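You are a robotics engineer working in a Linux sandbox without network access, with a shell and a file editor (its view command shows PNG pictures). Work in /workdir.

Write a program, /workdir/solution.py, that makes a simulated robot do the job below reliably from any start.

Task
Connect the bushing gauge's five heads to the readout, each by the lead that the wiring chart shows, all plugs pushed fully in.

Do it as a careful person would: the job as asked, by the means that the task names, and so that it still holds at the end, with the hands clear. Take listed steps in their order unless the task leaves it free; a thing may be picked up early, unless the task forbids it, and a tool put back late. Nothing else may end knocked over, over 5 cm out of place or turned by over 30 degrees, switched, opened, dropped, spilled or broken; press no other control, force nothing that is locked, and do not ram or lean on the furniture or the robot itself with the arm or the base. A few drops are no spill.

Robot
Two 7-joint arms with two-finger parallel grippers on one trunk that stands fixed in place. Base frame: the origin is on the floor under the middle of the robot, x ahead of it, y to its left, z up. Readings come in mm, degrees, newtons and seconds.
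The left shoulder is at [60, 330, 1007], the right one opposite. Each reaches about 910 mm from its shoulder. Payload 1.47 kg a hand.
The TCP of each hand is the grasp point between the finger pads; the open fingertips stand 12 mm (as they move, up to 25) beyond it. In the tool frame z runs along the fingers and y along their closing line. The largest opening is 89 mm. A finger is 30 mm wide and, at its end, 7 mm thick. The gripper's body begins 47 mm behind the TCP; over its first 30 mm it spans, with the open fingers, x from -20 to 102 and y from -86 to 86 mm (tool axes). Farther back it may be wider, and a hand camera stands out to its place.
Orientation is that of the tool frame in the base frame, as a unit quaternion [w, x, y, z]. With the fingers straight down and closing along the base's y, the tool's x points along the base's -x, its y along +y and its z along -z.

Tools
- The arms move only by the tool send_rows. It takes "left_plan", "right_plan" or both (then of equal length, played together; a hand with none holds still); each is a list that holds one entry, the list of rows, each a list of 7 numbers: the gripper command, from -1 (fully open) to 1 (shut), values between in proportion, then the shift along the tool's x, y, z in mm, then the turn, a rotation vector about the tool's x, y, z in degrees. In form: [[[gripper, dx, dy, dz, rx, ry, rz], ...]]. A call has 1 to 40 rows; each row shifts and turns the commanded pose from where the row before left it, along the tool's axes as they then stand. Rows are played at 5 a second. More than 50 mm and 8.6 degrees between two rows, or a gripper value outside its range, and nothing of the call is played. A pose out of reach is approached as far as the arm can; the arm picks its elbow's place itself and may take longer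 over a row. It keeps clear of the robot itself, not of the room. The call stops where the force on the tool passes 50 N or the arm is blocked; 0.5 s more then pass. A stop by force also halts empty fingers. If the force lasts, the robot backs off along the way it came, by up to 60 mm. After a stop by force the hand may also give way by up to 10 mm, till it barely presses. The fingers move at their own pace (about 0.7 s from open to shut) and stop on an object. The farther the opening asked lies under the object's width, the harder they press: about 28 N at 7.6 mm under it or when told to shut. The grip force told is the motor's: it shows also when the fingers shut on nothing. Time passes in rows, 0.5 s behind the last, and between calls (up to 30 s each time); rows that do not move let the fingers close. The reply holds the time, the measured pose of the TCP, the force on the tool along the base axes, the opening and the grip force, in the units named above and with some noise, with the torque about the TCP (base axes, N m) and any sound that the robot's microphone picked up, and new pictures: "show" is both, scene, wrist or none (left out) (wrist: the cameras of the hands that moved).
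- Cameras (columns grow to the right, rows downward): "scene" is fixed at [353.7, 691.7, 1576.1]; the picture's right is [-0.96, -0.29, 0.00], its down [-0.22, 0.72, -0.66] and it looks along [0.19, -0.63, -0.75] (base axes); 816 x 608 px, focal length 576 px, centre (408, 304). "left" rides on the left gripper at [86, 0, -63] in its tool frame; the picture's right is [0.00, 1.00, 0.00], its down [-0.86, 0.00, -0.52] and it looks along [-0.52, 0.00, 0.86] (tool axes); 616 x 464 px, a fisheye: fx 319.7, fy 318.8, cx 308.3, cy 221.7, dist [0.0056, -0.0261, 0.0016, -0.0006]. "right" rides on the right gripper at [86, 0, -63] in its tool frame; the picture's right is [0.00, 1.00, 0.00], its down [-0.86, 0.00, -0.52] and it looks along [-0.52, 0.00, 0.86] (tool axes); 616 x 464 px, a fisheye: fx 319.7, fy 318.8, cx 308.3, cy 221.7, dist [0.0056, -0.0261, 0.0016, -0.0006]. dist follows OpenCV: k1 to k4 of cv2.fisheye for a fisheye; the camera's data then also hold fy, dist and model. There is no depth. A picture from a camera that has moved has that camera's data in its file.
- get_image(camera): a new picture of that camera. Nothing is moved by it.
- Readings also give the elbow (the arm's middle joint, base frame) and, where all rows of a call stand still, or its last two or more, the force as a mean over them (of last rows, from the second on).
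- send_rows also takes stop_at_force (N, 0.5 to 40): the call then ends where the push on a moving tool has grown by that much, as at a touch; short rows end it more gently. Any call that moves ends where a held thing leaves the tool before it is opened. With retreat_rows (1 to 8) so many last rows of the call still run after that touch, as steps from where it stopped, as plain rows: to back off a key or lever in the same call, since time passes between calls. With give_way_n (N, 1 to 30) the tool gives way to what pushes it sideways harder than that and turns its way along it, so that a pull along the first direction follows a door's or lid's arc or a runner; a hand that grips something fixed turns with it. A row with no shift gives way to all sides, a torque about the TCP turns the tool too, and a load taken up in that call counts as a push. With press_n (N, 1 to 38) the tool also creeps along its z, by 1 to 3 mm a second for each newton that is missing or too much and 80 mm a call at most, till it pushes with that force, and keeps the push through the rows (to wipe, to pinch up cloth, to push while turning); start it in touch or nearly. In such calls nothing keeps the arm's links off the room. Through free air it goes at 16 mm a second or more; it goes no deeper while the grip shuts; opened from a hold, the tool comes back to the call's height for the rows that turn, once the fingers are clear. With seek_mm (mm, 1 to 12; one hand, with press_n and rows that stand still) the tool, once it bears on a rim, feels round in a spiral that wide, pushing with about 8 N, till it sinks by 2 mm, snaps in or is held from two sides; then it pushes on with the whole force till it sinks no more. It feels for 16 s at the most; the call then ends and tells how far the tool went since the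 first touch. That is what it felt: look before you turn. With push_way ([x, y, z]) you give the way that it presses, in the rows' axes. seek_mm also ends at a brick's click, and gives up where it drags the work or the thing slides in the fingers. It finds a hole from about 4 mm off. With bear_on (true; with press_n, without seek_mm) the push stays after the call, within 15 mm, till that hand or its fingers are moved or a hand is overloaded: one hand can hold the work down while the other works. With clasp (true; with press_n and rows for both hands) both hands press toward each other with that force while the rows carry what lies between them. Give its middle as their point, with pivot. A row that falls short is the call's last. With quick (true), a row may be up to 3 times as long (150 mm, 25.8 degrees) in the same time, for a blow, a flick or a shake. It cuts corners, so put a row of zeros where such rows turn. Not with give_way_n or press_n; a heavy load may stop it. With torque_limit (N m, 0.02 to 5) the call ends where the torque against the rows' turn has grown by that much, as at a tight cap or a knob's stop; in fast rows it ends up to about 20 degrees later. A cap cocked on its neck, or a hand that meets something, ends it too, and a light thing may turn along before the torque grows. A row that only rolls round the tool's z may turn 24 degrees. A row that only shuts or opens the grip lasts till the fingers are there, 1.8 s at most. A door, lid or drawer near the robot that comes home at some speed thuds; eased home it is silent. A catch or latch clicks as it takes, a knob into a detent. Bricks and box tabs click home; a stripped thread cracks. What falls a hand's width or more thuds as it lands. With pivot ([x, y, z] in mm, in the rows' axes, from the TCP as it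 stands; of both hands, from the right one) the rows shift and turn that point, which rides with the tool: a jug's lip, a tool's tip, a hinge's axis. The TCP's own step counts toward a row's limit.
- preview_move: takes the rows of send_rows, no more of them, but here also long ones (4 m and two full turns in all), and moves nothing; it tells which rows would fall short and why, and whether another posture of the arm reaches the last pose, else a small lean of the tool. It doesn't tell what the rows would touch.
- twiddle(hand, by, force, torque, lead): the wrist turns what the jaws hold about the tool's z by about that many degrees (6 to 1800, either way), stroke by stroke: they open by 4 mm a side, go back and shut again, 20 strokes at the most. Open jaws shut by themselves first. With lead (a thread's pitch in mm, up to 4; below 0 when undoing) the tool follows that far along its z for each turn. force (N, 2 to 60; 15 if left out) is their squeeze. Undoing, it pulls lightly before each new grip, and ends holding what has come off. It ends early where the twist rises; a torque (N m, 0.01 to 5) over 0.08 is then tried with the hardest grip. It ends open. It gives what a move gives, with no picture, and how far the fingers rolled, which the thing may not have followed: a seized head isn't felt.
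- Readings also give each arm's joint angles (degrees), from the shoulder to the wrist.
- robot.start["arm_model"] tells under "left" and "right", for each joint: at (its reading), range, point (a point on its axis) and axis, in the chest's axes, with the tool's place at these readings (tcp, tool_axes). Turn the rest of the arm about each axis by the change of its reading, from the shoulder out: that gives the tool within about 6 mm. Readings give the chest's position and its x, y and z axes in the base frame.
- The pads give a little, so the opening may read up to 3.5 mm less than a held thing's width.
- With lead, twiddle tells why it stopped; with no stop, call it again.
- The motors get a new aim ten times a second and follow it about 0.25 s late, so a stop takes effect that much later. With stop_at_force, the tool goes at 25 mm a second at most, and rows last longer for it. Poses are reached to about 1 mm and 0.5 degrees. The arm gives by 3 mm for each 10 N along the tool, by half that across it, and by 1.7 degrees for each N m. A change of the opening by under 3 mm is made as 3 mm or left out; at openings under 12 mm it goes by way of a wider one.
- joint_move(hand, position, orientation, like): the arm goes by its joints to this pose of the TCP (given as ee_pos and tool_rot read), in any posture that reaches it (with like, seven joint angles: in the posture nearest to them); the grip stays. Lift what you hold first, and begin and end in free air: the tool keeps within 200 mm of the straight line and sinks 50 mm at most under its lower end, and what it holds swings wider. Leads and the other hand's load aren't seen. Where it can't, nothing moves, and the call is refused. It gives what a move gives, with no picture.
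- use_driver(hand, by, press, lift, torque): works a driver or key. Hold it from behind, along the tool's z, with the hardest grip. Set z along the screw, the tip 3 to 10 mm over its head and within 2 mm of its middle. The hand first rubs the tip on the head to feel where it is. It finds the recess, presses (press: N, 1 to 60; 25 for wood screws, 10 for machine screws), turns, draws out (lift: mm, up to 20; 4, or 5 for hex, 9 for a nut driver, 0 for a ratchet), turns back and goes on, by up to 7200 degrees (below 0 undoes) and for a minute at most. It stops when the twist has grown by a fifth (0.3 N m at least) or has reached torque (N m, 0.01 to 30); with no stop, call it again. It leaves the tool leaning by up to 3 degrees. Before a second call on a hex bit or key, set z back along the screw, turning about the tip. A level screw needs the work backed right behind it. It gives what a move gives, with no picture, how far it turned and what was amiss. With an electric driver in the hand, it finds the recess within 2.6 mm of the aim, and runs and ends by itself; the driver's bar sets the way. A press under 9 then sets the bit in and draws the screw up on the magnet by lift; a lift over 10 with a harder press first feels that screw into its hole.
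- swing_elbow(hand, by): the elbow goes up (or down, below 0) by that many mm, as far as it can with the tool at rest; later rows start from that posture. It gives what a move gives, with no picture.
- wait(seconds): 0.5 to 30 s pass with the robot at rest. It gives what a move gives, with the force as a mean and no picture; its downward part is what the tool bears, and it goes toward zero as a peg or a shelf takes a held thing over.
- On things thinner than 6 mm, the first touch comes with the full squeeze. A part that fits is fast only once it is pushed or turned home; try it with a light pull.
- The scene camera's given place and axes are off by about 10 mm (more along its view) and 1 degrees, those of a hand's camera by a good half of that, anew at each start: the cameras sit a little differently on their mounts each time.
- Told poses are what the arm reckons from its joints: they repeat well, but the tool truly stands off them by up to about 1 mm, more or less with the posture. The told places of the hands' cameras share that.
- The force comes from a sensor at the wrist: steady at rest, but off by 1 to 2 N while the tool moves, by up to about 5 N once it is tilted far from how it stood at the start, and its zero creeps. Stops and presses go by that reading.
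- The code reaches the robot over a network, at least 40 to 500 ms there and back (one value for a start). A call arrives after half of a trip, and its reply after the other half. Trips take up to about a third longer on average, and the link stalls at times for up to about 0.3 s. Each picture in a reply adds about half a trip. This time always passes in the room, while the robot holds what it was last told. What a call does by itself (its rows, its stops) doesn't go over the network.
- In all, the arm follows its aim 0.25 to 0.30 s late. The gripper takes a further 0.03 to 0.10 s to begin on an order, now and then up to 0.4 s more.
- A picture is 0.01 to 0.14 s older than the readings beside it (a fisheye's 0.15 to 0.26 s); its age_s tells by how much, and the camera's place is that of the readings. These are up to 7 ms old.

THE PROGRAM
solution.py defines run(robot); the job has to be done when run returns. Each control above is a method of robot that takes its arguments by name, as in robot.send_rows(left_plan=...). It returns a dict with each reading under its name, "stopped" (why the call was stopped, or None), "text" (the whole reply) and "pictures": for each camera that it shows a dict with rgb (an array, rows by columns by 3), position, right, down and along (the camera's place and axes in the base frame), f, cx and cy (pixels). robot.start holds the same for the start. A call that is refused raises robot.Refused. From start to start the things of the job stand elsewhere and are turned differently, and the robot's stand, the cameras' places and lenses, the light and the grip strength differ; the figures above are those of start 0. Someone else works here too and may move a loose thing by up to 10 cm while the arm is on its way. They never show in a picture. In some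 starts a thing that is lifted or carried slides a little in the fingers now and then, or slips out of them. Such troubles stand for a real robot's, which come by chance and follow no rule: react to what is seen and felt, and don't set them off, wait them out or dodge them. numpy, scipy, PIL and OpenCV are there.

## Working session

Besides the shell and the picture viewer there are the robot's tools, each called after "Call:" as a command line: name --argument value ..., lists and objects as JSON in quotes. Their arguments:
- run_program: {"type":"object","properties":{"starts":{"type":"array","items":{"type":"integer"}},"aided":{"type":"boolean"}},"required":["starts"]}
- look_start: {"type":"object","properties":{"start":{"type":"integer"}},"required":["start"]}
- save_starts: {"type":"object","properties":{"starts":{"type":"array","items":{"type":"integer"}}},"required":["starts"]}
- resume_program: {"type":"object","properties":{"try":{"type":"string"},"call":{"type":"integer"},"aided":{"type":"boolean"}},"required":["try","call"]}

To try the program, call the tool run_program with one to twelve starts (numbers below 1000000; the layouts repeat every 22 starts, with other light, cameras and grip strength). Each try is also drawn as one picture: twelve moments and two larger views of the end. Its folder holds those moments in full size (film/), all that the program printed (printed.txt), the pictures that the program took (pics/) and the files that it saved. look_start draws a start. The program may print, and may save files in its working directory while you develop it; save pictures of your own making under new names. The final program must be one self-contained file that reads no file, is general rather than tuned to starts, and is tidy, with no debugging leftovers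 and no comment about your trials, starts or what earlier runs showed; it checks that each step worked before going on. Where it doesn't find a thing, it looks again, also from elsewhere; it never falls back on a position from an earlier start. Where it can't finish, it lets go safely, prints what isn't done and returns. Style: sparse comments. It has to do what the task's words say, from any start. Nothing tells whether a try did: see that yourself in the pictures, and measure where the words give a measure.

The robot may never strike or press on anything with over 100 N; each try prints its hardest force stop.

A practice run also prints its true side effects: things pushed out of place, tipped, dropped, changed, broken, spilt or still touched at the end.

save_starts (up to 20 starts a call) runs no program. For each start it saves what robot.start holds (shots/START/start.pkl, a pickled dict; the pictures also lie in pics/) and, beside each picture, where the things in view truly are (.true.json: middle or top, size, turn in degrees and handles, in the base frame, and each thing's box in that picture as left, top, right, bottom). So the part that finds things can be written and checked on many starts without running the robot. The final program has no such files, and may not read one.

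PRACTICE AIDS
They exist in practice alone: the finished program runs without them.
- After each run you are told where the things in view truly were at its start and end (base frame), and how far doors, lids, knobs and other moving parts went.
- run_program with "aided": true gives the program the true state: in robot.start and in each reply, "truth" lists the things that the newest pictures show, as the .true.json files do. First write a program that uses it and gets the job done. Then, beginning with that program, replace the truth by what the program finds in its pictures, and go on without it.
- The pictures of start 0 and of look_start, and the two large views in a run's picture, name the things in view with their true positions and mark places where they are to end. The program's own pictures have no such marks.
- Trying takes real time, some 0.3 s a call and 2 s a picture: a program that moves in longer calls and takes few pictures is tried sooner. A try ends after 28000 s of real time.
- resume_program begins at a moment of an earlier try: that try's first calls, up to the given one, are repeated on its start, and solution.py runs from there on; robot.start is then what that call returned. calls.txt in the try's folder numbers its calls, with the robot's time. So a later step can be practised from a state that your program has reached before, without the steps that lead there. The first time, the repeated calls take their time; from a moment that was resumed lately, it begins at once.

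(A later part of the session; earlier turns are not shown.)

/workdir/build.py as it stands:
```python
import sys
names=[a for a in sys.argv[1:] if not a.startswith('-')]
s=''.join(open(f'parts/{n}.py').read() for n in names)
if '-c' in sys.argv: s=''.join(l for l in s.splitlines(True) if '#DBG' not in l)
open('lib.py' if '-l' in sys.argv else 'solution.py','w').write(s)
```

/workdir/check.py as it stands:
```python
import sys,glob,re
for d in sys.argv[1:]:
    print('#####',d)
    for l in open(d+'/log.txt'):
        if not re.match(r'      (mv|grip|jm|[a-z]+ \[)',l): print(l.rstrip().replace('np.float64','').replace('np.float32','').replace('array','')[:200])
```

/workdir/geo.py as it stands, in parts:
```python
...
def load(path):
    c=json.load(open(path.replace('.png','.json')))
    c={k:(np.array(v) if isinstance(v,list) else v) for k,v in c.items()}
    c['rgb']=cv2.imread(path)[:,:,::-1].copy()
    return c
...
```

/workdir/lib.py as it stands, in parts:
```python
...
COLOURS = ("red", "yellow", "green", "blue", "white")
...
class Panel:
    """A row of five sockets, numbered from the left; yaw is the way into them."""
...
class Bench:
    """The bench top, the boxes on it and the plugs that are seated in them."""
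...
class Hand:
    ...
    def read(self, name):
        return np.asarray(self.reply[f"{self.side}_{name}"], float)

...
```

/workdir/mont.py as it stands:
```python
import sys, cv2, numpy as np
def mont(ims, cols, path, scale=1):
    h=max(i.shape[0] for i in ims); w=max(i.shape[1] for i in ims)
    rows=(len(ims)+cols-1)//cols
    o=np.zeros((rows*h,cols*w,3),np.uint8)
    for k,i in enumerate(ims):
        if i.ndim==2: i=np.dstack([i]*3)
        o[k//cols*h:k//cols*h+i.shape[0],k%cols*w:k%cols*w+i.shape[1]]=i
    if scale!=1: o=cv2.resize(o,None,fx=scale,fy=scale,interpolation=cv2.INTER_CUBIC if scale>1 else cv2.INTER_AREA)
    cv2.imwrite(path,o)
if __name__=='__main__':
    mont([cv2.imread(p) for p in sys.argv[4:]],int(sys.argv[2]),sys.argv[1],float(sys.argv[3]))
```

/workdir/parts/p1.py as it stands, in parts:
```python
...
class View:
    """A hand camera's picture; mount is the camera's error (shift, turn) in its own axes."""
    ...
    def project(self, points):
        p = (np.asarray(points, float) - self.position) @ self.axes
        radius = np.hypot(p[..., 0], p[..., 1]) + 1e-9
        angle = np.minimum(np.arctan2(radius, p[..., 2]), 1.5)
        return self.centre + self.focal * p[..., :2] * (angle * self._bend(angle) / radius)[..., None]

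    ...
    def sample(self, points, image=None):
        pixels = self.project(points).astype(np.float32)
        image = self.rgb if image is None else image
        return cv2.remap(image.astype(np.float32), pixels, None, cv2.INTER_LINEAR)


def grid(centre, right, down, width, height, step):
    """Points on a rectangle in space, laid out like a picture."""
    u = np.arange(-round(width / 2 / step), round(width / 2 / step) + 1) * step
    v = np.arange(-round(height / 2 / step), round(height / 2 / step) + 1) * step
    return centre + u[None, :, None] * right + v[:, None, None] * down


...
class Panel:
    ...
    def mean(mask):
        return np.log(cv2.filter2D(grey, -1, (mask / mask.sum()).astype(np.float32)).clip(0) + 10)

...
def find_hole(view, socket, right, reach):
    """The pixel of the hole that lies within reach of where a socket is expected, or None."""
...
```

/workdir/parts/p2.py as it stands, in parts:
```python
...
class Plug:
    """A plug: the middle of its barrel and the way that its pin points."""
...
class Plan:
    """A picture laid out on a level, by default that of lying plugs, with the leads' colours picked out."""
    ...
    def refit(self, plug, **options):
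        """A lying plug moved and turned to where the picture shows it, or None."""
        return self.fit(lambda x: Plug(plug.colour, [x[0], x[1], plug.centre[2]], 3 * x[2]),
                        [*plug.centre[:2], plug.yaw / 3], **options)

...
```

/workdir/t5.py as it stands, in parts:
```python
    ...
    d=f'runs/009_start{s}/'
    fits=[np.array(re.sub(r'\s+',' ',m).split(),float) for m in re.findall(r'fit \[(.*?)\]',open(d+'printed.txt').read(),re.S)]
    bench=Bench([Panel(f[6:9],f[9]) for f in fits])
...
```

```bash
cd /workdir && python check.py runs/013_start0 | head -90;  python check.py runs/013_start9 | grep -v 'push\|first' | head -60
```

```text
##### runs/013_start0
   row 1.2 [686.9 206.7 781.5] 0.2
   fit [  4.3   -0.83   4.25  -0.13  -0.43   0.04 689.77 208.63 779.25  -0.23] [5, 4, 5, 5, 5] 0.27 1.13
   row 1.2 [ 683.4 -115.1  786.2] -2.1
   fit [   3.93   -2.19    7.91    0.05    0.26   -0.77  689.9  -110.62  780.02   -0.01] [4, 5, 5, 4, 5] 0.32 2.04
   chart ['yellow', 'red', 'blue', 'white', 'green'] (([0, 1, 2, 3, 4]), (0.8288623), (0.3882153)) (([1, 3, 0, 4, 2]), (0.8872652), (0.09663248))
== gauge green 52.5 [ -29.7    6.3   37.1  109.3   -4.4   65.7 -171.1]
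   grasp [576.5 336.  746.1] 88 cost 2.3 -8.0 0 22 4.6 2.7
    close (([-0.6, -0.2]), (0.2), 0.06)
    touch True 5.4
   regrip at [602.4 360.  746.1] 88
    close (([-0.2, -0.7]), (-0.4), 0.14)
    touch True 1.7
    first touch -2.0 [ 1.4 -0.1]
    push 9 2.4 [ 1.3 -0.1] [-0.9  0.8 -0.1] False
    push 20 9.4 [ 1.1 -0.2] [-1.8  2.1  0.2] True
== gauge white 103.3 [ -28.6    6.7   36.1  108.9   -4.1   65.9 -171.4]
   grasp [646.6 385.3 746.1] 91 cost 0.5 -8.0 -5 22 0.0 5.8
    close (([ 0.7, -0.2]), (0.3), 0.12)
    touch True 1.3
    first touch -0.8 [ 1.2 -0.4]
    push 9 3.2 [ 1.  -0.2] [ 2.4  0.1 -0.8] False
    push 20 9.2 [ 1.2 -0.4] [-1.3  2.6  0.5] True
== gauge blue 142.1 [ -32.5    6.7   40.3  109.3   -4.8   65.6 -170.7]
   grasp [625.3 268.3 746.1] 86 cost 0.5 -8.0 -5 22 0.0 5.8
    close (([-0.7, -1. ]), (0.0), 0.06)
    touch True 1.3
    first touch 1.7 [ 1.1 -0.1]
    push 9 1.7 [0.8 0. ] [ 2.6  0.2 -0.2] False
    push 20 7.9 [0.7 0.1] [ 0.3  0.4 -0.2] True
== gauge yellow 178.7 [ -29.6    6.4   37.1  109.3   -4.3   65.6 -171.1]
   grasp [667.  235.9 746.1] 90 cost 3.3 0 -25 22 0.0 -0.3
    close None
   FAILED the yellow plug has moved
== gauge yellow 191.7 [ -25.8    6.    33.   109.2   -3.6   65.7 -171.9]
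   grasp [667.1 236.2 746.1] 90 cost 3.6 0 -25 19 0.0 0.4
    close None
   FAILED the yellow plug has moved
== gauge yellow 204.7 [ -26.3    6.    33.6  109.3   -3.6   65.6 -171.6]
   grasp [667.1 236.1 746.1] 90 cost 3.3 0 -25 22 0.0 -0.3
    close (([ 0. , -0.7]), (-0.0), 0.05)
    touch True 0.8
   regrip at [617.7 260.9 746.1] 90
   FAILED the left hand did not reach [617. 261. 781.]
== gauge yellow 227.2 [ -28.5    6.5   35.9  109.1   -4.2   65.9 -171.2]
   grasp [673.6 236.4 746.1] 88 cost 4.3 0 -35 22 0.0 -3.7
    close (([-0. , -0.9]), (-0.7), 0.05)
    touch True 0.6
   FAILED the fingers missed the yellow plug
== gauge yellow 249.5 [ -28.5    6.3   35.9  109.2   -4.1   65.7 -171.6]
   FAILED there is no room for the fingers at the yellow plug
== gauge yellow 259.5 [ -25.6    5.9   32.8  109.5   -3.5   65.3 -171.8]
   FAILED there is no room for the fingers at the yellow plug
== gauge yellow 269.3 [ -26.3    6.2   33.7  109.3   -4.    65.6 -171.5]
   FAILED there is no room for the fingers at the yellow plug
== gauge yellow 279.1 [ -26.4    6.1   33.7  109.4   -3.7   65.6 -171.7]
   FAILED there is no room for the fingers at the yellow plug
== gauge yellow 289.2 [ -26.6    6.1   33.9  109.4   -3.8   65.6 -171.7]
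   FAILED there is no room for the fingers at the yellow plug
== gauge yellow 299.2 [ -26.3    6.    33.5  109.4   -3.6   65.6 -171.8]
   FAILED there is no room for the fingers at the yellow plug
== gauge yellow 309.2 [ -26.3    6.3   33.5  109.1   -3.7   65.8 -171.7]
   FAILED there is no room for the fingers at the yellow plug
== readout blue 320.8 [ -14.6   10.5   33.6  104.6   -6.3   66.7 -158.8]
   grasp [ 590.6 -304.1  746.8] 267 cost 0.0 -8.0 0 22 0.0 7.3
    close (([0.3, 0.1]), (-0.2), 0.04)
    touch True 0.8
    first touch 1.4 [-0.8 -1.2]
    push 9 4.0 [ 1.6 -0.1] [-1.1  1.9  1.1] False
    push 20 9.5 [ 1.4 -0.2] [-1.5  2.3  1.7] True
== readout yellow 360.1 [ -13.5   10.1   32.5  104.8   -5.7   66.6 -159.5]
   grasp [ 670.4 -354.9  746.8] 270 cost 0.0 -8.0 0 22 0.0 7.3
    close (([0.1, 0.2]), (0.1), 0.03)
    touch True 0.6
    first touch 2.5 [ 1.5 -0.6]
    push 9 3.3 [ 1.4 -0.8] [ 2.4  2.7 -0.9] False
    push 20 9.3 [ 1.4 -0.6] [-1.6  2.   1.3] True
== readout red 398.7 [ -13.8   10.2   32.9  104.6   -5.9   66.9 -159. ]
   grasp [ 488.1 -125.4  746.8] 260 cost 0.0 -8.0 0 22 0.0 7.3
    close (([0.1, 0.3]), (-0.3), 0.02)
    touch True 0.8
    first touch 2.9 [-0.1 -0.4]
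    push 9 2.8 [-0.3 -0.5] [ 0.2  0.9 -1.1] False
    push 20 8.2 [-0.1 -0.5] [ 0.   0.5 -0.8] True
== readout green 435.9 [ -14.4   10.4   33.7  104.5   -6.4   66.9 -158.9]
   grasp [ 560.7 -308.1  746.8] 274 cost 0.0 -8.0 0 22 0.0 7.3
    close (([-0.3, -0.1]), (-0.2), 0.05)
    touch True 0.8
    first touch 1.7 [ 2.3 -0.4]
    push 9 3.3 [ 2.1 -0.1] [ 2.7  3.  -1.4] False
##### runs/013_start9
   row 1.2 [585.1 258.  787.6] -2.0
   fit [  0.73  -0.67   7.94   0.     0.41  -0.71 591.41 260.71 781.51  -0.54] [5, 5, 3, 4, 5] 0.27 0.8
   row 1.2 [593.9 -65.2 767.5] 1.1
   fit [  3.62   6.7   -9.89   0.27  -0.05   0.37 587.5  -60.3  777.52  -0.11] [5, 5, 5, 5, 5] 0.47 2.6
   chart ['yellow', 'red', 'blue', 'white', 'green'] (([0, 1, 2, 3, 4]), (0.84669334), (0.41279387)) (([1, 3, 0, 4, 2]), (0.8653043), (0.0674181))
== gauge green 50.9 [  24.2  -15.5  -22.6  129.9   -6.5   64.4 -175.4]
   grasp [562.1 277.8 748.3] 85 cost 4.5 -8.0 -20 19 0.0 1.8
    close (([-2.1,  1.3]), (-0.1), 0.06)
    touch True 3.2
   FAILED the fingers missed the green plug
== gauge green 70.9 [  24.2  -15.5  -22.5  129.9   -6.4   64.4 -175.5]
   grasp [564.  277.7 748.3] 85 cost 3.2 -12 -25 19 0.0 0.4
    close (([-1. , -0.8]), (-0.1), 0.06)
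    touch True -0.7
   FAILED the fingers missed the green plug
== gauge green 93.3 [  26.9  -15.4  -25.1  129.5   -7.1   64.9 -174.9]
   grasp [565.3 277.5 748.3] 84 cost 2.8 -8.0 -25 19 0.0 0.4
    close (([-1.4, -0.4]), (-0.1), 0.06)
    touch True -0.6
   regrip at [458.  304.1 748.3] 84
    close (([0.9, 3.3]), (10.1), 0.16)
    touch True -0.1
== gauge white 145.3 [  24.9  -15.3  -23.1  129.7   -6.7   64.5 -174.9]
   grasp [490.2 396.5 748.3] 87 cost 0.0 -8.0 0 22 0.0 7.3
    close (([-1.2, -0.2]), (-0.0), 0.15)
    touch True -0.3
== gauge yellow 180.8 [  24.2  -15.4  -22.3  129.8   -6.5   64.5 -175.2]
   grasp [509.  306.1 748.3] 79 cost 0.0 -8.0 0 22 0.0 7.3
    close (([-2.4, -0.6]), (-0.1), 0.05)
    touch True -0.3
== gauge blue 216.3 [  24.2  -15.3  -22.5  129.6   -6.3   64.8 -175.6]
   grasp [563.4 461.7 748.3] 84 cost 0.5 -8.0 -5 22 0.0 5.8
    close (([-1.1, -0.6]), (0.1), 0.07)
    touch True -0.4
```

```bash
cd /workdir && python check.py runs/013_start10 | grep -A22 -m1 'readout green'; grep -B12 -m1 'FAILED the fingers missed' runs/013_start10/log.txt | cut -c1-180; grep -B4 'FAILED the left hand did not' runs/013_start{0,2}/log.txt | cut -c1-250; grep -h 'fit' runs/013_*/log.txt; grep -h 'push 9\|seek' runs/013_*/log.txt | cut -c1-70 | paste - - 
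```

```text
== readout green 324.5 [  -6.7   -4.3   13.1  120.1    0.8   64.1 -174.1]
   grasp [ 620.5 -324.9  746.6] 305 cost 3.0 -8.0 30 22 0.0 -2.0
    close (([-0.3,  0.5]), (-0.0), 0.03)
    touch True 0.2
   FAILED the fingers missed the green plug
== readout green 345.1 [   0.5   -4.1    5.9  120.     0.4   64.2 -173.8]
   grasp [ 624.7 -322.2  746.6] 308 cost 3.7 -12 30 19 0.0 -1.1
    close (([0.2, 0.4]), (-0.1), 0.03)
    touch True 0.2
   FAILED the fingers missed the green plug
== readout green 366.2 [  -1.2   -4.4    7.4  120.3    0.9   63.8 -174.2]
   grasp [ 626.5 -321.3  746.6] 308 cost 4.1 -16 30 19 0.0 -1.1
    close (([-0.4,  0.7]), (-0.1), 0.04)
    touch True 0.2
   FAILED the fingers missed the green plug
== readout green 387.2 [  -1.3   -4.1    7.7  119.9    0.3   64.2 -174. ]
   grasp [ 627.1 -320.6  746.6] 306 cost 4.2 -20 30 22 0.0 -2.0
    close (([-0. ,  0.2]), (-0.3), 0.04)
    touch True 0.3
   FAILED the fingers missed the green plug
== readout green 408.0 [  -0.7   -4.3    7.   120.2    0.8   64.  -174.3]
   grasp [ 627.6 -320.5  746.6] 302 cost 4.5 -20 30 19 0.0 -1.1
    close (([0.1, 0.3]), (-0.1), 0.04)
      green [([620.6, -325.0], np.float64(124.9), 0.16, 0.02), ([620.5, -324.9], np.float64(-54.7), 0.04, 0.49)]
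      green [([620.6, -325.0], np.float64(124.9), 0.16, 0.02), ([620.5, -324.9], np.float64(-54.7), 0.04, 0.49)]
      white [([504.1, -320.8], np.float64(98.3), 0.22, 0.0), ([504.0, -320.2], np.float64(-80.3), 0.08, 0.0)]
   grasp [ 620.5 -324.9  746.6] 305 cost 3.0 -8.0 30 22 0.0 -2.0
      mv r 331.2 [ 588.6 -337.7  804.6] [ 0.5  1.5 -0.5] [-0.3  0.6  0.2] 21.6  
    close (array([-0.3,  0.5]), np.float64(-0.0), 0.03)
      mv r 332.2 [ 596.3 -332.1  789. ] [1.  1.9 0.6] [-0.1  0.6  0.2] 21.6  
      mv r 333.8 [ 602.8 -327.5  775.1] [0.8 1.6 0.2] [ 0.   0.4 -0.1] 21.6  
      mv r 336.2 [ 606.9 -324.6  766.4] [-1.3  0.2  3.7] [0.  0.6 0.3] 21.6 stopped in row 9 (right hand): the force on the tool changed by as much as was asked; the  
    touch True 0.2
      mv r 337.0 [ 605.4 -324.6  770.6] [ 0.2  0.2 -0.5] [0.1 0.4 0. ] 21.6  
      grip 338.2 0 0.0 21.8 [-1.1  0.2  4. ]
   FAILED the fingers missed the green plug
runs/013_start0/log.txt-      mv l 217.3 [655.5 236.  770.3] [ 0.3  0.  -0.5] [0.6 0.5 0.1] 21.6  
runs/013_start0/log.txt-      grip 218.6 0 10.0 28.1 [0.2 0.7 2. ]
runs/013_start0/log.txt-   regrip at [617.7 260.9 746.1] 90
runs/013_start0/log.txt-      mv l 220.0 [616.8 260.8 781.3] [ 35.6 -23.9   7.8] [ 0.4  0.2 -0.2] 0.0 stopped in row 3 (left hand): the held thing left the tool; the commanded pose is now the  
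runs/013_start0/log.txt:   FAILED the left hand did not reach [617. 261. 781.]
--
runs/013_start2/log.txt-      mv l 209.6 [603.8 220.2 770.3] [-0.5  0.6 -0.4] [ 0.1 -0.5 -0.5] 21.6  
runs/013_start2/log.txt-      grip 210.8 0 11.7 28.0 [ 0.2 -0.3  0.6]
runs/013_start2/log.txt-   regrip at [565.2 249.4 747. ] 90
runs/013_start2/log.txt-      mv l 214.6 [564.7 240.1 780.9] [-0.3 -0.3 -0. ] [ 0.2 -0.2 -0.3] 0.0 stopped in row 14 (left hand): the held thing left the tool; the commanded pose is now the 
runs/013_start2/log.txt:   FAILED the left hand did not reach [565. 240. 781.]
   fit [  4.3   -0.83   4.25  -0.13  -0.43   0.04 689.77 208.63 779.25  -0.23] [5, 4, 5, 5, 5] 0.27 1.13
   fit [   3.93   -2.19    7.91    0.05    0.26   -0.77  689.9  -110.62  780.02   -0.01] [4, 5, 5, 4, 5] 0.32 2.04
   fit [  1.91  -3.83  -0.63   0.05   0.46  -0.38 639.65 110.4  780.63   0.18] [5, 3, 5, 5, 5] 0.27 1.57
   fit [   0.55    4.54    1.47   -0.15    0.04    0.22  640.22 -208.9   779.76    0.05] [5, 5, 5, 5, 5] 0.21 0.66
   fit [  3.29  -2.13  -2.56  -0.18   0.42   0.42 639.8  109.63 780.21  -0.41] [5, 5, 5, 5, 5] 0.34 1.7
   fit [   2.28    3.79    4.79   -0.06    0.34    0.09  641.14 -210.06  780.69    0.09] [5, 5, 5, 5, 5] 0.18 0.63
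   fit [  0.73  -0.67   7.94   0.     0.41  -0.71 591.41 260.71 781.51  -0.54] [5, 5, 3, 4, 5] 0.27 0.8
   fit [  3.62   6.7   -9.89   0.27  -0.05   0.37 587.5  -60.3  777.52  -0.11] [5, 5, 5, 5, 5] 0.47 2.6
    push 9 2.4 [ 1.3 -0.1] [-0.9  0.8 -0.1] False	    push 9 3.2 [ 1.  -0.2] [ 2.4  0.1 -0.8] False
    push 9 1.7 [0.8 0. ] [ 2.6  0.2 -0.2] False	    push 9 4.0 [ 1.6 -0.1] [-1.1  1.9  1.1] False
    push 9 3.3 [ 1.4 -0.8] [ 2.4  2.7 -0.9] False	    push 9 2.8 [-0.3 -0.5] [ 0.2  0.9 -1.1] False
    push 9 3.3 [ 2.1 -0.1] [ 2.7  3.  -1.4] False	    push 9 3.8 [-0.1 -0.1] [ 3.1  1.5 -0.3] False
    push 9 3.1 [-0.9  0.6] [-0.5 -0.9 -0.2] False	    push 9 3.9 [-1.4  0.1] [ 0.3 -2.1 -0.3] False
    push 9 2.8 [-0.8  0.5] [ 0.  -0.6 -0.1] False	    push 9 3.8 [-0.5  0.1] [ 0.1 -0.7 -0.1] False
    push 9 4.1 [-1.5  0.3] [ 1.  -2.7 -0.9] False	    push 9 1.9 [0.4 0.1] [-1.5 -0.5  0.7] False
    push 9 2.2 [-1.1 -0.1] [-1.  -1.  -0.1] False	    push 9 2.9 [-0.1  0.3] [-1.1 -0.6 -0.2] False
    push 9 1.1 [ 0.3 -0.8] [-0.9  0.  -0.2] False	    push 9 1.6 [-1.2 -0.2] [ 1.1 -0.9 -1.1] False
    push 9 2.6 [-1.  -0.6] [ 0.1 -0.7 -0.8] False	    push 9 1.9 [0.5 0.4] [ 2.5 -0.5 -1.1] False
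    push 9 2.3 [-0.7 -0.3] [-0.4 -0.6  0.1] False	    push 9 2.6 [-0.5 -0.1] [ 0.5  0.2 -0.7] False
    push 9 2.7 [-1.8  0.3] [-1.9 -1.7  0.4] False	    push 9 2.5 [-0.5 -0.1] [ 1.5 -0.3 -1. ] False
    push 9 4.1 [0.1 0.3] [ 0.5  0.2 -1. ] False	    push 9 3.8 [-0.1 -0.4] [ 0.3 -0.5 -1.3] False
    push 9 3.7 [-0.2  0.5] [ 2.3 -0.6 -1.5] False	    push 9 3.9 [-0.1  0.4] [ 1.9  0.6 -0.9] False
    push 9 0.7 [ 0.5 -0.4] [-0.7  1.2  0.8] False	
```

```bash
cd /workdir && cat > off.py <<'E'
from geo import load
import lib,glob,json,time,re,sys,os
from lib import *
from mont import mont
lib.dbg=lambda *a:0
def setup(d):
    fits=[np.array(re.sub(r'\s+',' ',m).split(),float) for m in re.findall(r'fit \[(.*?)\]',open(d+'/log.txt').read(),re.S)]
    f={'left':[x for x in fits if x[7]>50][-1],'right':[x for x in fits if x[7]<50][-1]}
    return f,Bench([Panel(f[k][6:9],f[k][9]) for k in f])
def pic_at(d,t):
    best=None
    for l in open(d+'/calls.txt'):
        m=re.match(r'\s*(\d+)\D.*?([\d.]+) s',l)
    return best
def shares(P):
    o=sum(P.shares[c][...,None]*np.array(k) for c,k in zip(COLOURS,[(0,0,255),(0,255,255),(0,255,0),(255,0,0),(255,255,255)]))
    return [P.rgb[...,::-1].astype('uint8'),(o+40*~P.seen[...,None]).clip(0,255).astype('uint8')]
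E
python build.py -l p1 p2 p2b p3 p4; sed -n 88,100p runs/013_start0/calls.txt | cut -c1-150; cat runs/013_start0/pics/002_left.json 2>/dev/null| head -c 700; ls runs/013_start0/pics/*.png | xargs -n1 basename | tr '\n' ' ' | head -c 900; python - <<'E'
import pickle
s=pickle.load(open('/workdir/shots/0/start.pkl','rb'))
print([j['range'] for j in s['arm_model']['left']['joints']] if 'joints' in s['arm_model']['left'] else s['arm_model']['left'].keys())
E
```

```text
88 198.5 s send_rows
89 200.2 s send_rows
90 201.8 s send_rows
91 204.7 s joint_move
92 204.8 s get_image
93 208.9 s send_rows
94 211.5 s send_rows
95 212.6 s send_rows
96 214.2 s send_rows
97 216.5 s send_rows
98 217.3 s send_rows
99 218.6 s send_rows
100 220.0 s send_rows
000_left.png 000_right.png 000_scene.png 004_left.png 005_left.png 007_left.png 008_left.png 009_left.png 011_left.png 015_right.png 017_right.png 018_right.png 019_right.png 021_right.png 022_right.png 025_right.png 030_left.png 031_left.png 033_left.png 044_left.png 052_left.png 063_left.png 064_left.png 065_left.png 074_left.png 085_left.png 086_left.png 087_left.png 096_left.png 105_left.png 106_left.png 108_left.png 112_left.png 113_left.png 115_left.png 119_left.png 120_left.png 122_left.png 134_left.png 135_left.png 136_left.png 148_left.png 149_left.png 153_left.png 154_left.png 159_left.png 160_left.png 165_left.png 166_left.png 170_left.png 171_left.png 176_left.png 177_left.png 181_left.png 182_left.png 188_right.png 189_right.png 190_right.png 198_right.png 207_right.png 208_right.png 209_right.png 217_right.png 226_right.png 227_right.png 228_right.png 236_right.png 245_righdict_keys(['at', 'range', 'point', 'axis', 'slides', 'tcp', 'tool_axes'])
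```

```bash
cd /workdir && python - <<'E'
import pickle
s=pickle.load(open('/workdir/shots/0/start.pkl','rb'))
print(s['arm_model']['left']['range'])
from off import *
d='runs/013_start0'
f,b=setup(d)
ims=[]
for n in (108,115,122):
    v=View(load(f'{d}/pics/{n:03d}_left.png'),f['left'][:6])
    p=Plug('yellow',[667,236,746.1],90)
    P=Plan(v,b,p.centre,90,120,140,0.5)
    r=P.refit(p,blurs=(4,2,.8)); print(r and (r.centre,r.yaw,r.misfit))
    ims+=[cv2.resize(v.rgb[...,::-1],None,fx=.6,fy=.6)]+shares(P)
mont(ims,3,'v/a.png')
d='runs/013_start9'
f,b=setup(d)
x=f['right']
for p in sorted(glob.glob(d+'/pics/*_right.png'))[2:7]:
    pic=load(p);v=View(pic,x[:6]);pn=b.panels[1]
    print(p[-14:],pic.get('age_s'),[(find_hole(v,s,pn.right,3)-v.project(s)).round(1).tolist() for s in pn.sockets])
E
```

```text
[[-175.0, 175.0], [-116.0, 118.0], [-175.0, 175.0], [-3.0, 181.0], [-175.0, 175.0], [-95.0, 178.0], [-175.0, 175.0]]
(array([667.48750501, 235.94534681, 746.1       ]), np.float64(90.5385301734278), 0.16910662547421235)
(array([667.8819497, 235.999236 , 746.1      ]), np.float64(90.4369243270992), 0.17005428428609545)
(array([667.36959737, 235.97291436, 746.1       ]), np.float64(90.64337613698851), 0.15577970467617078)
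/016_right.png 0.236 [[0.1, -0.3], [0.2, -0.2], [0.4, -0.3], [0.7, -0.3], [0.9, -0.3]]
/017_right.png 0.235 [[0.2, -0.3], [0.1, -0.2], [0.1, -0.1], [0.2, -0.1], [0.2, 0.1]]
/019_right.png 0.236 [[-2.0, 0.5], [-2.4, 0.1], [-2.6, -0.1], [-2.5, 0.0], [-2.2, -0.1]]
/020_right.png 0.215 [[-0.5, 1.0], [-0.3, 0.8], [-0.2, 0.6], [-0.0, 0.4], [0.2, 0.2]]
/021_right.png 0.217 [[0.2, -0.4], [0.1, -0.2], [-0.1, -0.1], [0.1, -0.2], [-0.1, -0.1]]
```

View /workdir/v/a.png

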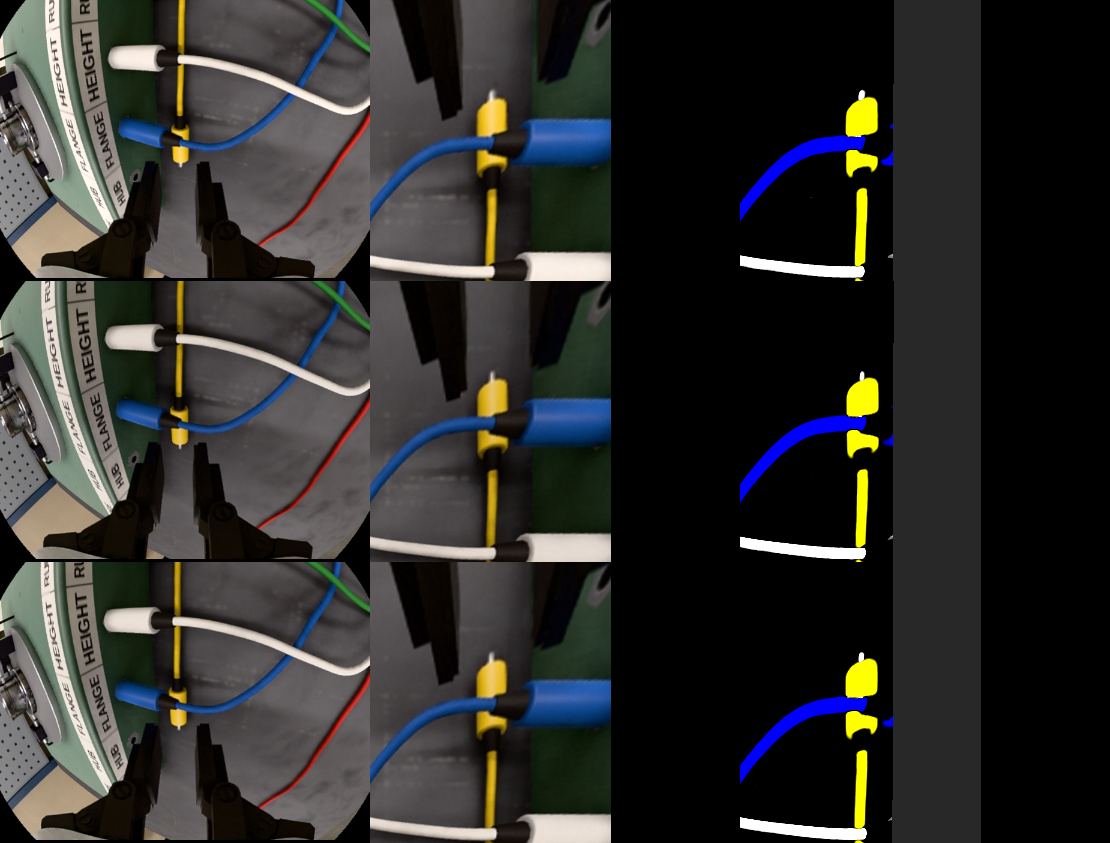

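```bash
cd /workdir && grep -m32 -n 'mv\|jm' runs/013_start9/log.txt | cut -c1-140; sed -n 14,24p runs/013_start9/calls.txt; python - <<'E'
import json,glob
for p in sorted(glob.glob('/workdir/runs/013_start9/pics/*_right.json'))[2:7]:
    print(json.load(open(p)))
E
```

```text
1:      jm 2.2 [ 499.9 -350.7  979.4] None [ -23.9   -6.2   20.5  121.2    2.3   64.8 -154.5]
2:      jm 4.8 [500.2 350.  979.9] None [ -22.8   -6.4   19.4  121.4    2.4   64.5 -154.8]
3:      mv l 7.4 [476.  200.  918.4] [0.6 0.2 0.3] [0.1 0.1 0.8] 88.8  
5:      mv l 9.6 [506.8 260.7 862.2] [-0.5  0.2  0.3] [-0.1  0.3  1.2] 88.8  
6:      mv l 11.5 [501.  331.  861.4] [-0.6  0.2  0.5] [-0.1  0.3  0.6] 88.8  
7:      mv l 13.1 [531.1 259.9 894.6] [-0.   0.7  0.1] [0.1 0.1 0. ] 88.8  
8:      mv l 16.0 [514.8 199.5 861.4] [ 0.4  0.8 -0.5] [0.1 0.4 0.4] 88.8  
9:      mv l 18.4 [498.4 226.8 874.6] [-0.1  0.3  0.3] [ 0.   0.2 -0.2] 88.8  
11:      mv l 21.5 [498.4 226.8 970. ] [ 0.3 -0.   0.4] [-0.2  0.1 -0.1] 88.8  
12:      jm 23.4 [500.  349.8 980.3] None [ -25.1   -6.7   21.6  121.6    3.    64.4 -154.9]
13:      mv r 26.0 [434.  -47.8 906.3] [-0.3  0.8  1. ] [0.4 0.  0.4] 88.8  
15:      mv r 28.3 [515.5 -66.7 842.1] [0.2 1.2 1.1] [ 0.5 -0.1  0.5] 88.8  
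16:      mv r 29.7 [ 508.6 -136.8  841.3] [-0.2  0.9  1.2] [ 0.6 -0.2  0.1] 88.8  
17:      mv r 31.3 [539.9 -66.2 874.5] [-0.6  1.1  1.2] [ 0.2 -0.1  0.2] 88.8  
18:      mv r 34.2 [524.6  -5.7 841.3] [-0.3  0.7  1.2] [ 0.6 -0.2 -0.3] 88.8  
19:      mv r 36.6 [507.7 -32.6 854.5] [-0.6  0.5  1.7] [ 0.2 -0.2  0.2] 88.8  
21:      mv r 39.9 [ 507.7  -32.6 1000. ] [-0.8  0.1  0.8] [ 0.6 -0.1  0.1] 88.8  
22:      mv r 43.7 [ 653.7   -0.4 1028.2] [-1.3  0.7  2.1] [0.6 0.2 0.3] 88.8  
24:      jm 49.2 [ 499.8 -350.2  979.5] None [ -25.4   -6.5   21.8  121.6    2.8   64.4 -154.7]
25:      jm 50.9 [458.  332.6 978.4] None [  24.2  -15.5  -22.6  129.9   -6.5   64.4 -175.4]
32:      mv l 54.9 [553.2 360.5 890.3] [ 0.  -1.1 -0.4] [-0.2  0.3  0.2] 88.8  
39:      mv l 57.5 [539.9 271.6 807.7] [-1.2 -1.1 -0.3] [0.1 0.3 0.5] 18.3  
41:      mv l 58.5 [544.7 270.2 790.8] [-0.8 -1.9 -0.1] [-0.1  0.3  0.2] 18.3  
42:      mv l 60.1 [550.1 269.7 775.8] [-0.6 -0.6  0.6] [0.  0.3 0.6] 18.3  
43:      mv l 61.8 [553.5 269.4 766.4] [-3.2 -0.5  6.9] [0.1 0.3 1.3] 18.3 stopped in row 6 (left hand): the force on the tool changed by as
45:      mv l 62.5 [550.1 268.9 773.9] [ 0.3 -0.  -0.6] [0.1 0.4 0.8] 18.3  
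49:      mv l 66.8 [536.6 270.  811.5] [-0.2  0.   0. ] [0.  0.3 0.7] 21.9  
50:      mv l 68.3 [536.6 270.  970. ] [-0.2  0.6 -0.1] [-0.1  0.1  0.6] 21.9  
51:      jm 70.9 [458.3 331.6 978.4] None [  24.2  -15.5  -22.5  129.9   -6.4   64.4 -175.5]
58:      mv l 74.8 [553.5 361.6 890.3] [-1.3  0.6 -1.1] [-0.1 -0.2 -0.1] 21.9  
65:      mv l 77.6 [535.7 268.1 806.9] [-2.1  0.8 -0.6] [-0.1 -0.1  0.9] 18.9  
67:      mv l 78.8 [544.  266.9 790.6] [-1.6  1.  -0.7] [ 0.1 -0.1  1. ] 18.9  
14 31.3 s send_rows
15 34.2 s send_rows
16 36.6 s send_rows
17 39.9 s send_rows
18 43.7 s send_rows
19 49.2 s joint_move
20 50.9 s joint_move
21 51.0 s get_image
22 54.9 s send_rows
23 57.5 s send_rows
24 58.5 s send_rows
{'position': [407.7, -67.3, 842.3], 'right': [-0.0171, 0.9999, 0.0007], 'down': [0.3842, 0.0059, 0.9232], 'along': [0.9231, 0.016, -0.3843], 'f': 319.7, 'cx': 308.3, 'cy': 221.7, 'fy': 318.8, 'dist': [0.0056, -0.0261, 0.0016, -0.0006], 'model': 'fisheye', 'age_s': 0.236}
{'position': [403.4, -138.1, 867.7], 'right': [-0.0226, 0.9998, 0.0018], 'down': [0.596, 0.012, 0.8029], 'along': [0.8027, 0.0192, -0.5961], 'f': 319.7, 'cx': 308.3, 'cy': 221.7, 'fy': 318.8, 'dist': [0.0056, -0.0261, 0.0016, -0.0006], 'model': 'fisheye', 'age_s': 0.235}
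{'position': [451.2, -66.7, 938.2], 'right': [-0.0198, 0.9998, -0.0007], 'down': [0.8533, 0.0173, 0.5211], 'along': [0.5211, 0.0096, -0.8535], 'f': 319.7, 'cx': 308.3, 'cy': 221.7, 'fy': 318.8, 'dist': [0.0056, -0.0261, 0.0016, -0.0006], 'model': 'fisheye', 'age_s': 0.236}
{'position': [444.4, 63.1, 867.9], 'right': [0.6515, 0.7586, 0.0014], 'down': [0.4535, -0.3909, 0.801], 'along': [0.6082, -0.5212, -0.5987], 'f': 319.7, 'cx': 308.3, 'cy': 221.7, 'fy': 318.8, 'dist': [0.0056, -0.0261, 0.0016, -0.0006], 'model': 'fisheye', 'age_s': 0.215}
{'position': [474.7, 49.1, 918.8], 'right': [0.9325, 0.3611, 0.0031], 'down': [0.3075, -0.7982, 0.5181], 'along': [0.1896, -0.4821, -0.8554], 'f': 319.7, 'cx': 308.3, 'cy': 221.7, 'fy': 318.8, 'dist': [0.0056, -0.0261, 0.0016, -0.0006], 'model': 'fisheye', 'age_s': 0.217}
```

```bash
cd /workdir && cat > t6.py <<'E'
from off import *
from scipy.optimize import least_squares
for d in sorted(glob.glob('runs/013_*'))+['runs/009_start%d'%s for s in (0,1,2,10)]:
    if '009' in d: open(d+'/log.txt','w').write(open(d+'/printed.txt').read())
    f,b=setup(d)
    for side,pn in zip(('left','right'),b.panels):
        x=f[side]
        T=np.r_[round((x[6]-40)/50)*50+40,round((x[7]-(10 if side=='left' else -10))/50)*50+(10 if side=='left' else -10),780.5]
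        seen=[]
        for p in sorted(glob.glob(d+f'/pics/*_{side}.png'))[2:7]:
            pic=load(p);v=View(pic,x[:6]);h={k:find_hole(v,s,pn.right,3) for k,s in enumerate(pn.sockets)}
            seen.append((pic,{k:q for k,q in h.items() if q is not None}))
        out=[]
        for sf,sz in ((1e-5,100),(0.015,100),(1e-5,0.15),(0.015,0.15)):
            def res(y):
                S=Panel(y[6:9],y[9]).sockets;e=[]
                for pic,h in seen:
                    v=View(pic,y[:6]);v.focal=v.focal*(1+y[10]);e.append((v.project(S[list(h)])-list(h.values())).ravel())
                return np.concatenate(e+[y[:3]/10,y[3:6]/1.2,[y[10]/sf,(y[8]-780.5)/sz]])
            r=least_squares(res,np.r_[x,0],x_scale='jac');y=r.x
            out.append(f"{(y[6:9]-T).round(1)} f{y[10]*100:5.1f} r{np.abs(r.fun[:-8]).mean():.2f}")
        print(d[5:],side[0],' | '.join(out))
E
python t6.py
```

```text
013_start0 l [-0.2 -1.3 -1.2] f  0.0 r0.28 | [-0.1 -1.4 -1.2] f  0.5 r0.27 | [-0.2 -1.2 -0. ] f  0.0 r0.32 | [-0.1 -1.2 -0. ] f  0.5 r0.31
013_start0 r [ 0.2 -0.7 -0.2] f  0.0 r0.36 | [ 0.3 -0.6 -0.2] f  0.5 r0.36 | [ 0.2 -0.7 -0. ] f  0.0 r0.37 | [ 0.3 -0.7 -0. ] f  0.5 r0.36
013_start10 l [-0.6  0.7 -0.2] f  0.0 r0.31 | [-0.6  0.7 -0.2] f  0.0 r0.31 | [-0.6  0.7 -0. ] f  0.0 r0.32 | [-0.6  0.7 -0. ] f  0.0 r0.32
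013_start10 r [ 0.2  1.1 -0.7] f  0.0 r0.21 | [ 0.2  1.1 -0.7] f  0.4 r0.20 | [ 0.2  1.  -0. ] f  0.0 r0.22 | [ 0.2  1.  -0. ] f  0.4 r0.22
013_start2 l [-0.4 -0.4 -0.5] f  0.0 r0.36 | [-0.4 -0.4 -0.5] f  0.1 r0.36 | [-0.4 -0.3 -0. ] f  0.0 r0.37 | [-0.4 -0.3 -0. ] f  0.1 r0.37
013_start2 r [ 1.2 -0.1  0.2] f -0.0 r0.18 | [ 1.1 -0.1  0.2] f -0.1 r0.18 | [ 1.2 -0.   0. ] f -0.0 r0.18 | [ 1.2 -0.   0. ] f -0.1 r0.17
013_start9 l [1.5 0.7 1.2] f  0.0 r0.28 | [1.5 0.7 1.2] f  0.4 r0.28 | [1.5 0.5 0. ] f  0.0 r0.29 | [1.5 0.5 0. ] f  0.5 r0.29
013_start9 r [-2.1 -0.5 -2.5] f  0.0 r0.54 | [-2.1 -0.5 -2.5] f  0.3 r0.54 | [-2.2 -0.9 -0.1] f  0.0 r0.67 | [-2.2 -0.9 -0.1] f  0.3 r0.66
009_start0 l [-0.5 -0.8  0.1] f  0.0 r0.19 | [-0.5 -0.8  0.1] f  0.2 r0.19 | [-0.5 -0.8  0. ] f  0.0 r0.19 | [-0.5 -0.8  0. ] f  0.2 r0.19
009_start0 r [-0.4 -1.3 -0.8] f  0.0 r0.23 | [-0.4 -1.3 -0.8] f  0.3 r0.23 | [-0.4 -1.4 -0. ] f  0.0 r0.25 | [-0.4 -1.4 -0. ] f  0.3 r0.26
009_start1 l [-1.6 -0.5  0.1] f -0.0 r0.20 | [-1.6 -0.5  0.1] f -0.2 r0.21 | [-1.6 -0.5  0. ] f -0.0 r0.21 | [-1.6 -0.5  0. ] f -0.1 r0.21
009_start1 r [-1.6 -2.1  0.3] f -0.0 r0.27 | [-1.6 -2.1  0.4] f -0.4 r0.27 | [-1.6 -2.   0. ] f -0.0 r0.27 | [-1.6 -2.1  0. ] f -0.4 r0.27
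009_start2 l [-0.1 -0.4  1. ] f -0.0 r0.24 | [-0.1 -0.4  1. ] f -0.0 r0.24 | [-0.1 -0.6  0. ] f  0.0 r0.24 | [-0.1 -0.6  0. ] f  0.0 r0.24
009_start2 r [ 1.1 -0.2  0.7] f  0.0 r0.15 | [ 1.1 -0.2  0.7] f  0.3 r0.15 | [ 1.1 -0.2  0. ] f  0.0 r0.17 | [ 1.1 -0.1  0. ] f  0.3 r0.17
009_start10 l [0.  0.1 0.6] f -0.0 r0.24 | [0.  0.1 0.6] f -0.1 r0.24 | [-0.   0.1  0. ] f -0.0 r0.24 | [-0.   0.1  0. ] f -0.0 r0.24
009_start10 r [ 0.1  1.2 -1.3] f -0.0 r0.32 | [ 0.1  1.2 -1.3] f -0.0 r0.32 | [ 0.2  1.1 -0. ] f -0.0 r0.34 | [ 0.2  1.1 -0. ] f -0.1 r0.34
```

```bash
cd /workdir && cat > t7.py <<'E'
from off import *
ims=[]
for d in sorted(glob.glob('runs/013_*')):
    f,b=setup(d)
    for side in ('left','right'):
        ps=sorted(glob.glob(d+f'/pics/*_{side}.png'))
        if len(ps)<13: continue
        pic=load(ps[-2]);v=View(pic,f[side][:6])
        C=np.array([pic['right'],pic['down'],pic['along']]).T
        Ct=np.array([[0,1,0],[-0.857,0,-0.515],[-0.515,0,0.857]]).T
        A=C@np.linalg.inv(Ct);P=pic['position']-A@[86,0,-63]
        g=v.sample(grid(P+A@[0,0,20],A[:,1],-A[:,0],50,70,0.2))
        o=g[...,::-1].clip(0,255).astype('uint8');o=(255*(o/255)**0.6).astype('uint8');o[::6,125]=(0,0,255);ims.append(o)
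mont(ims,7,'v/a.png')
E
python t7.py
```

```text
(no output)
```

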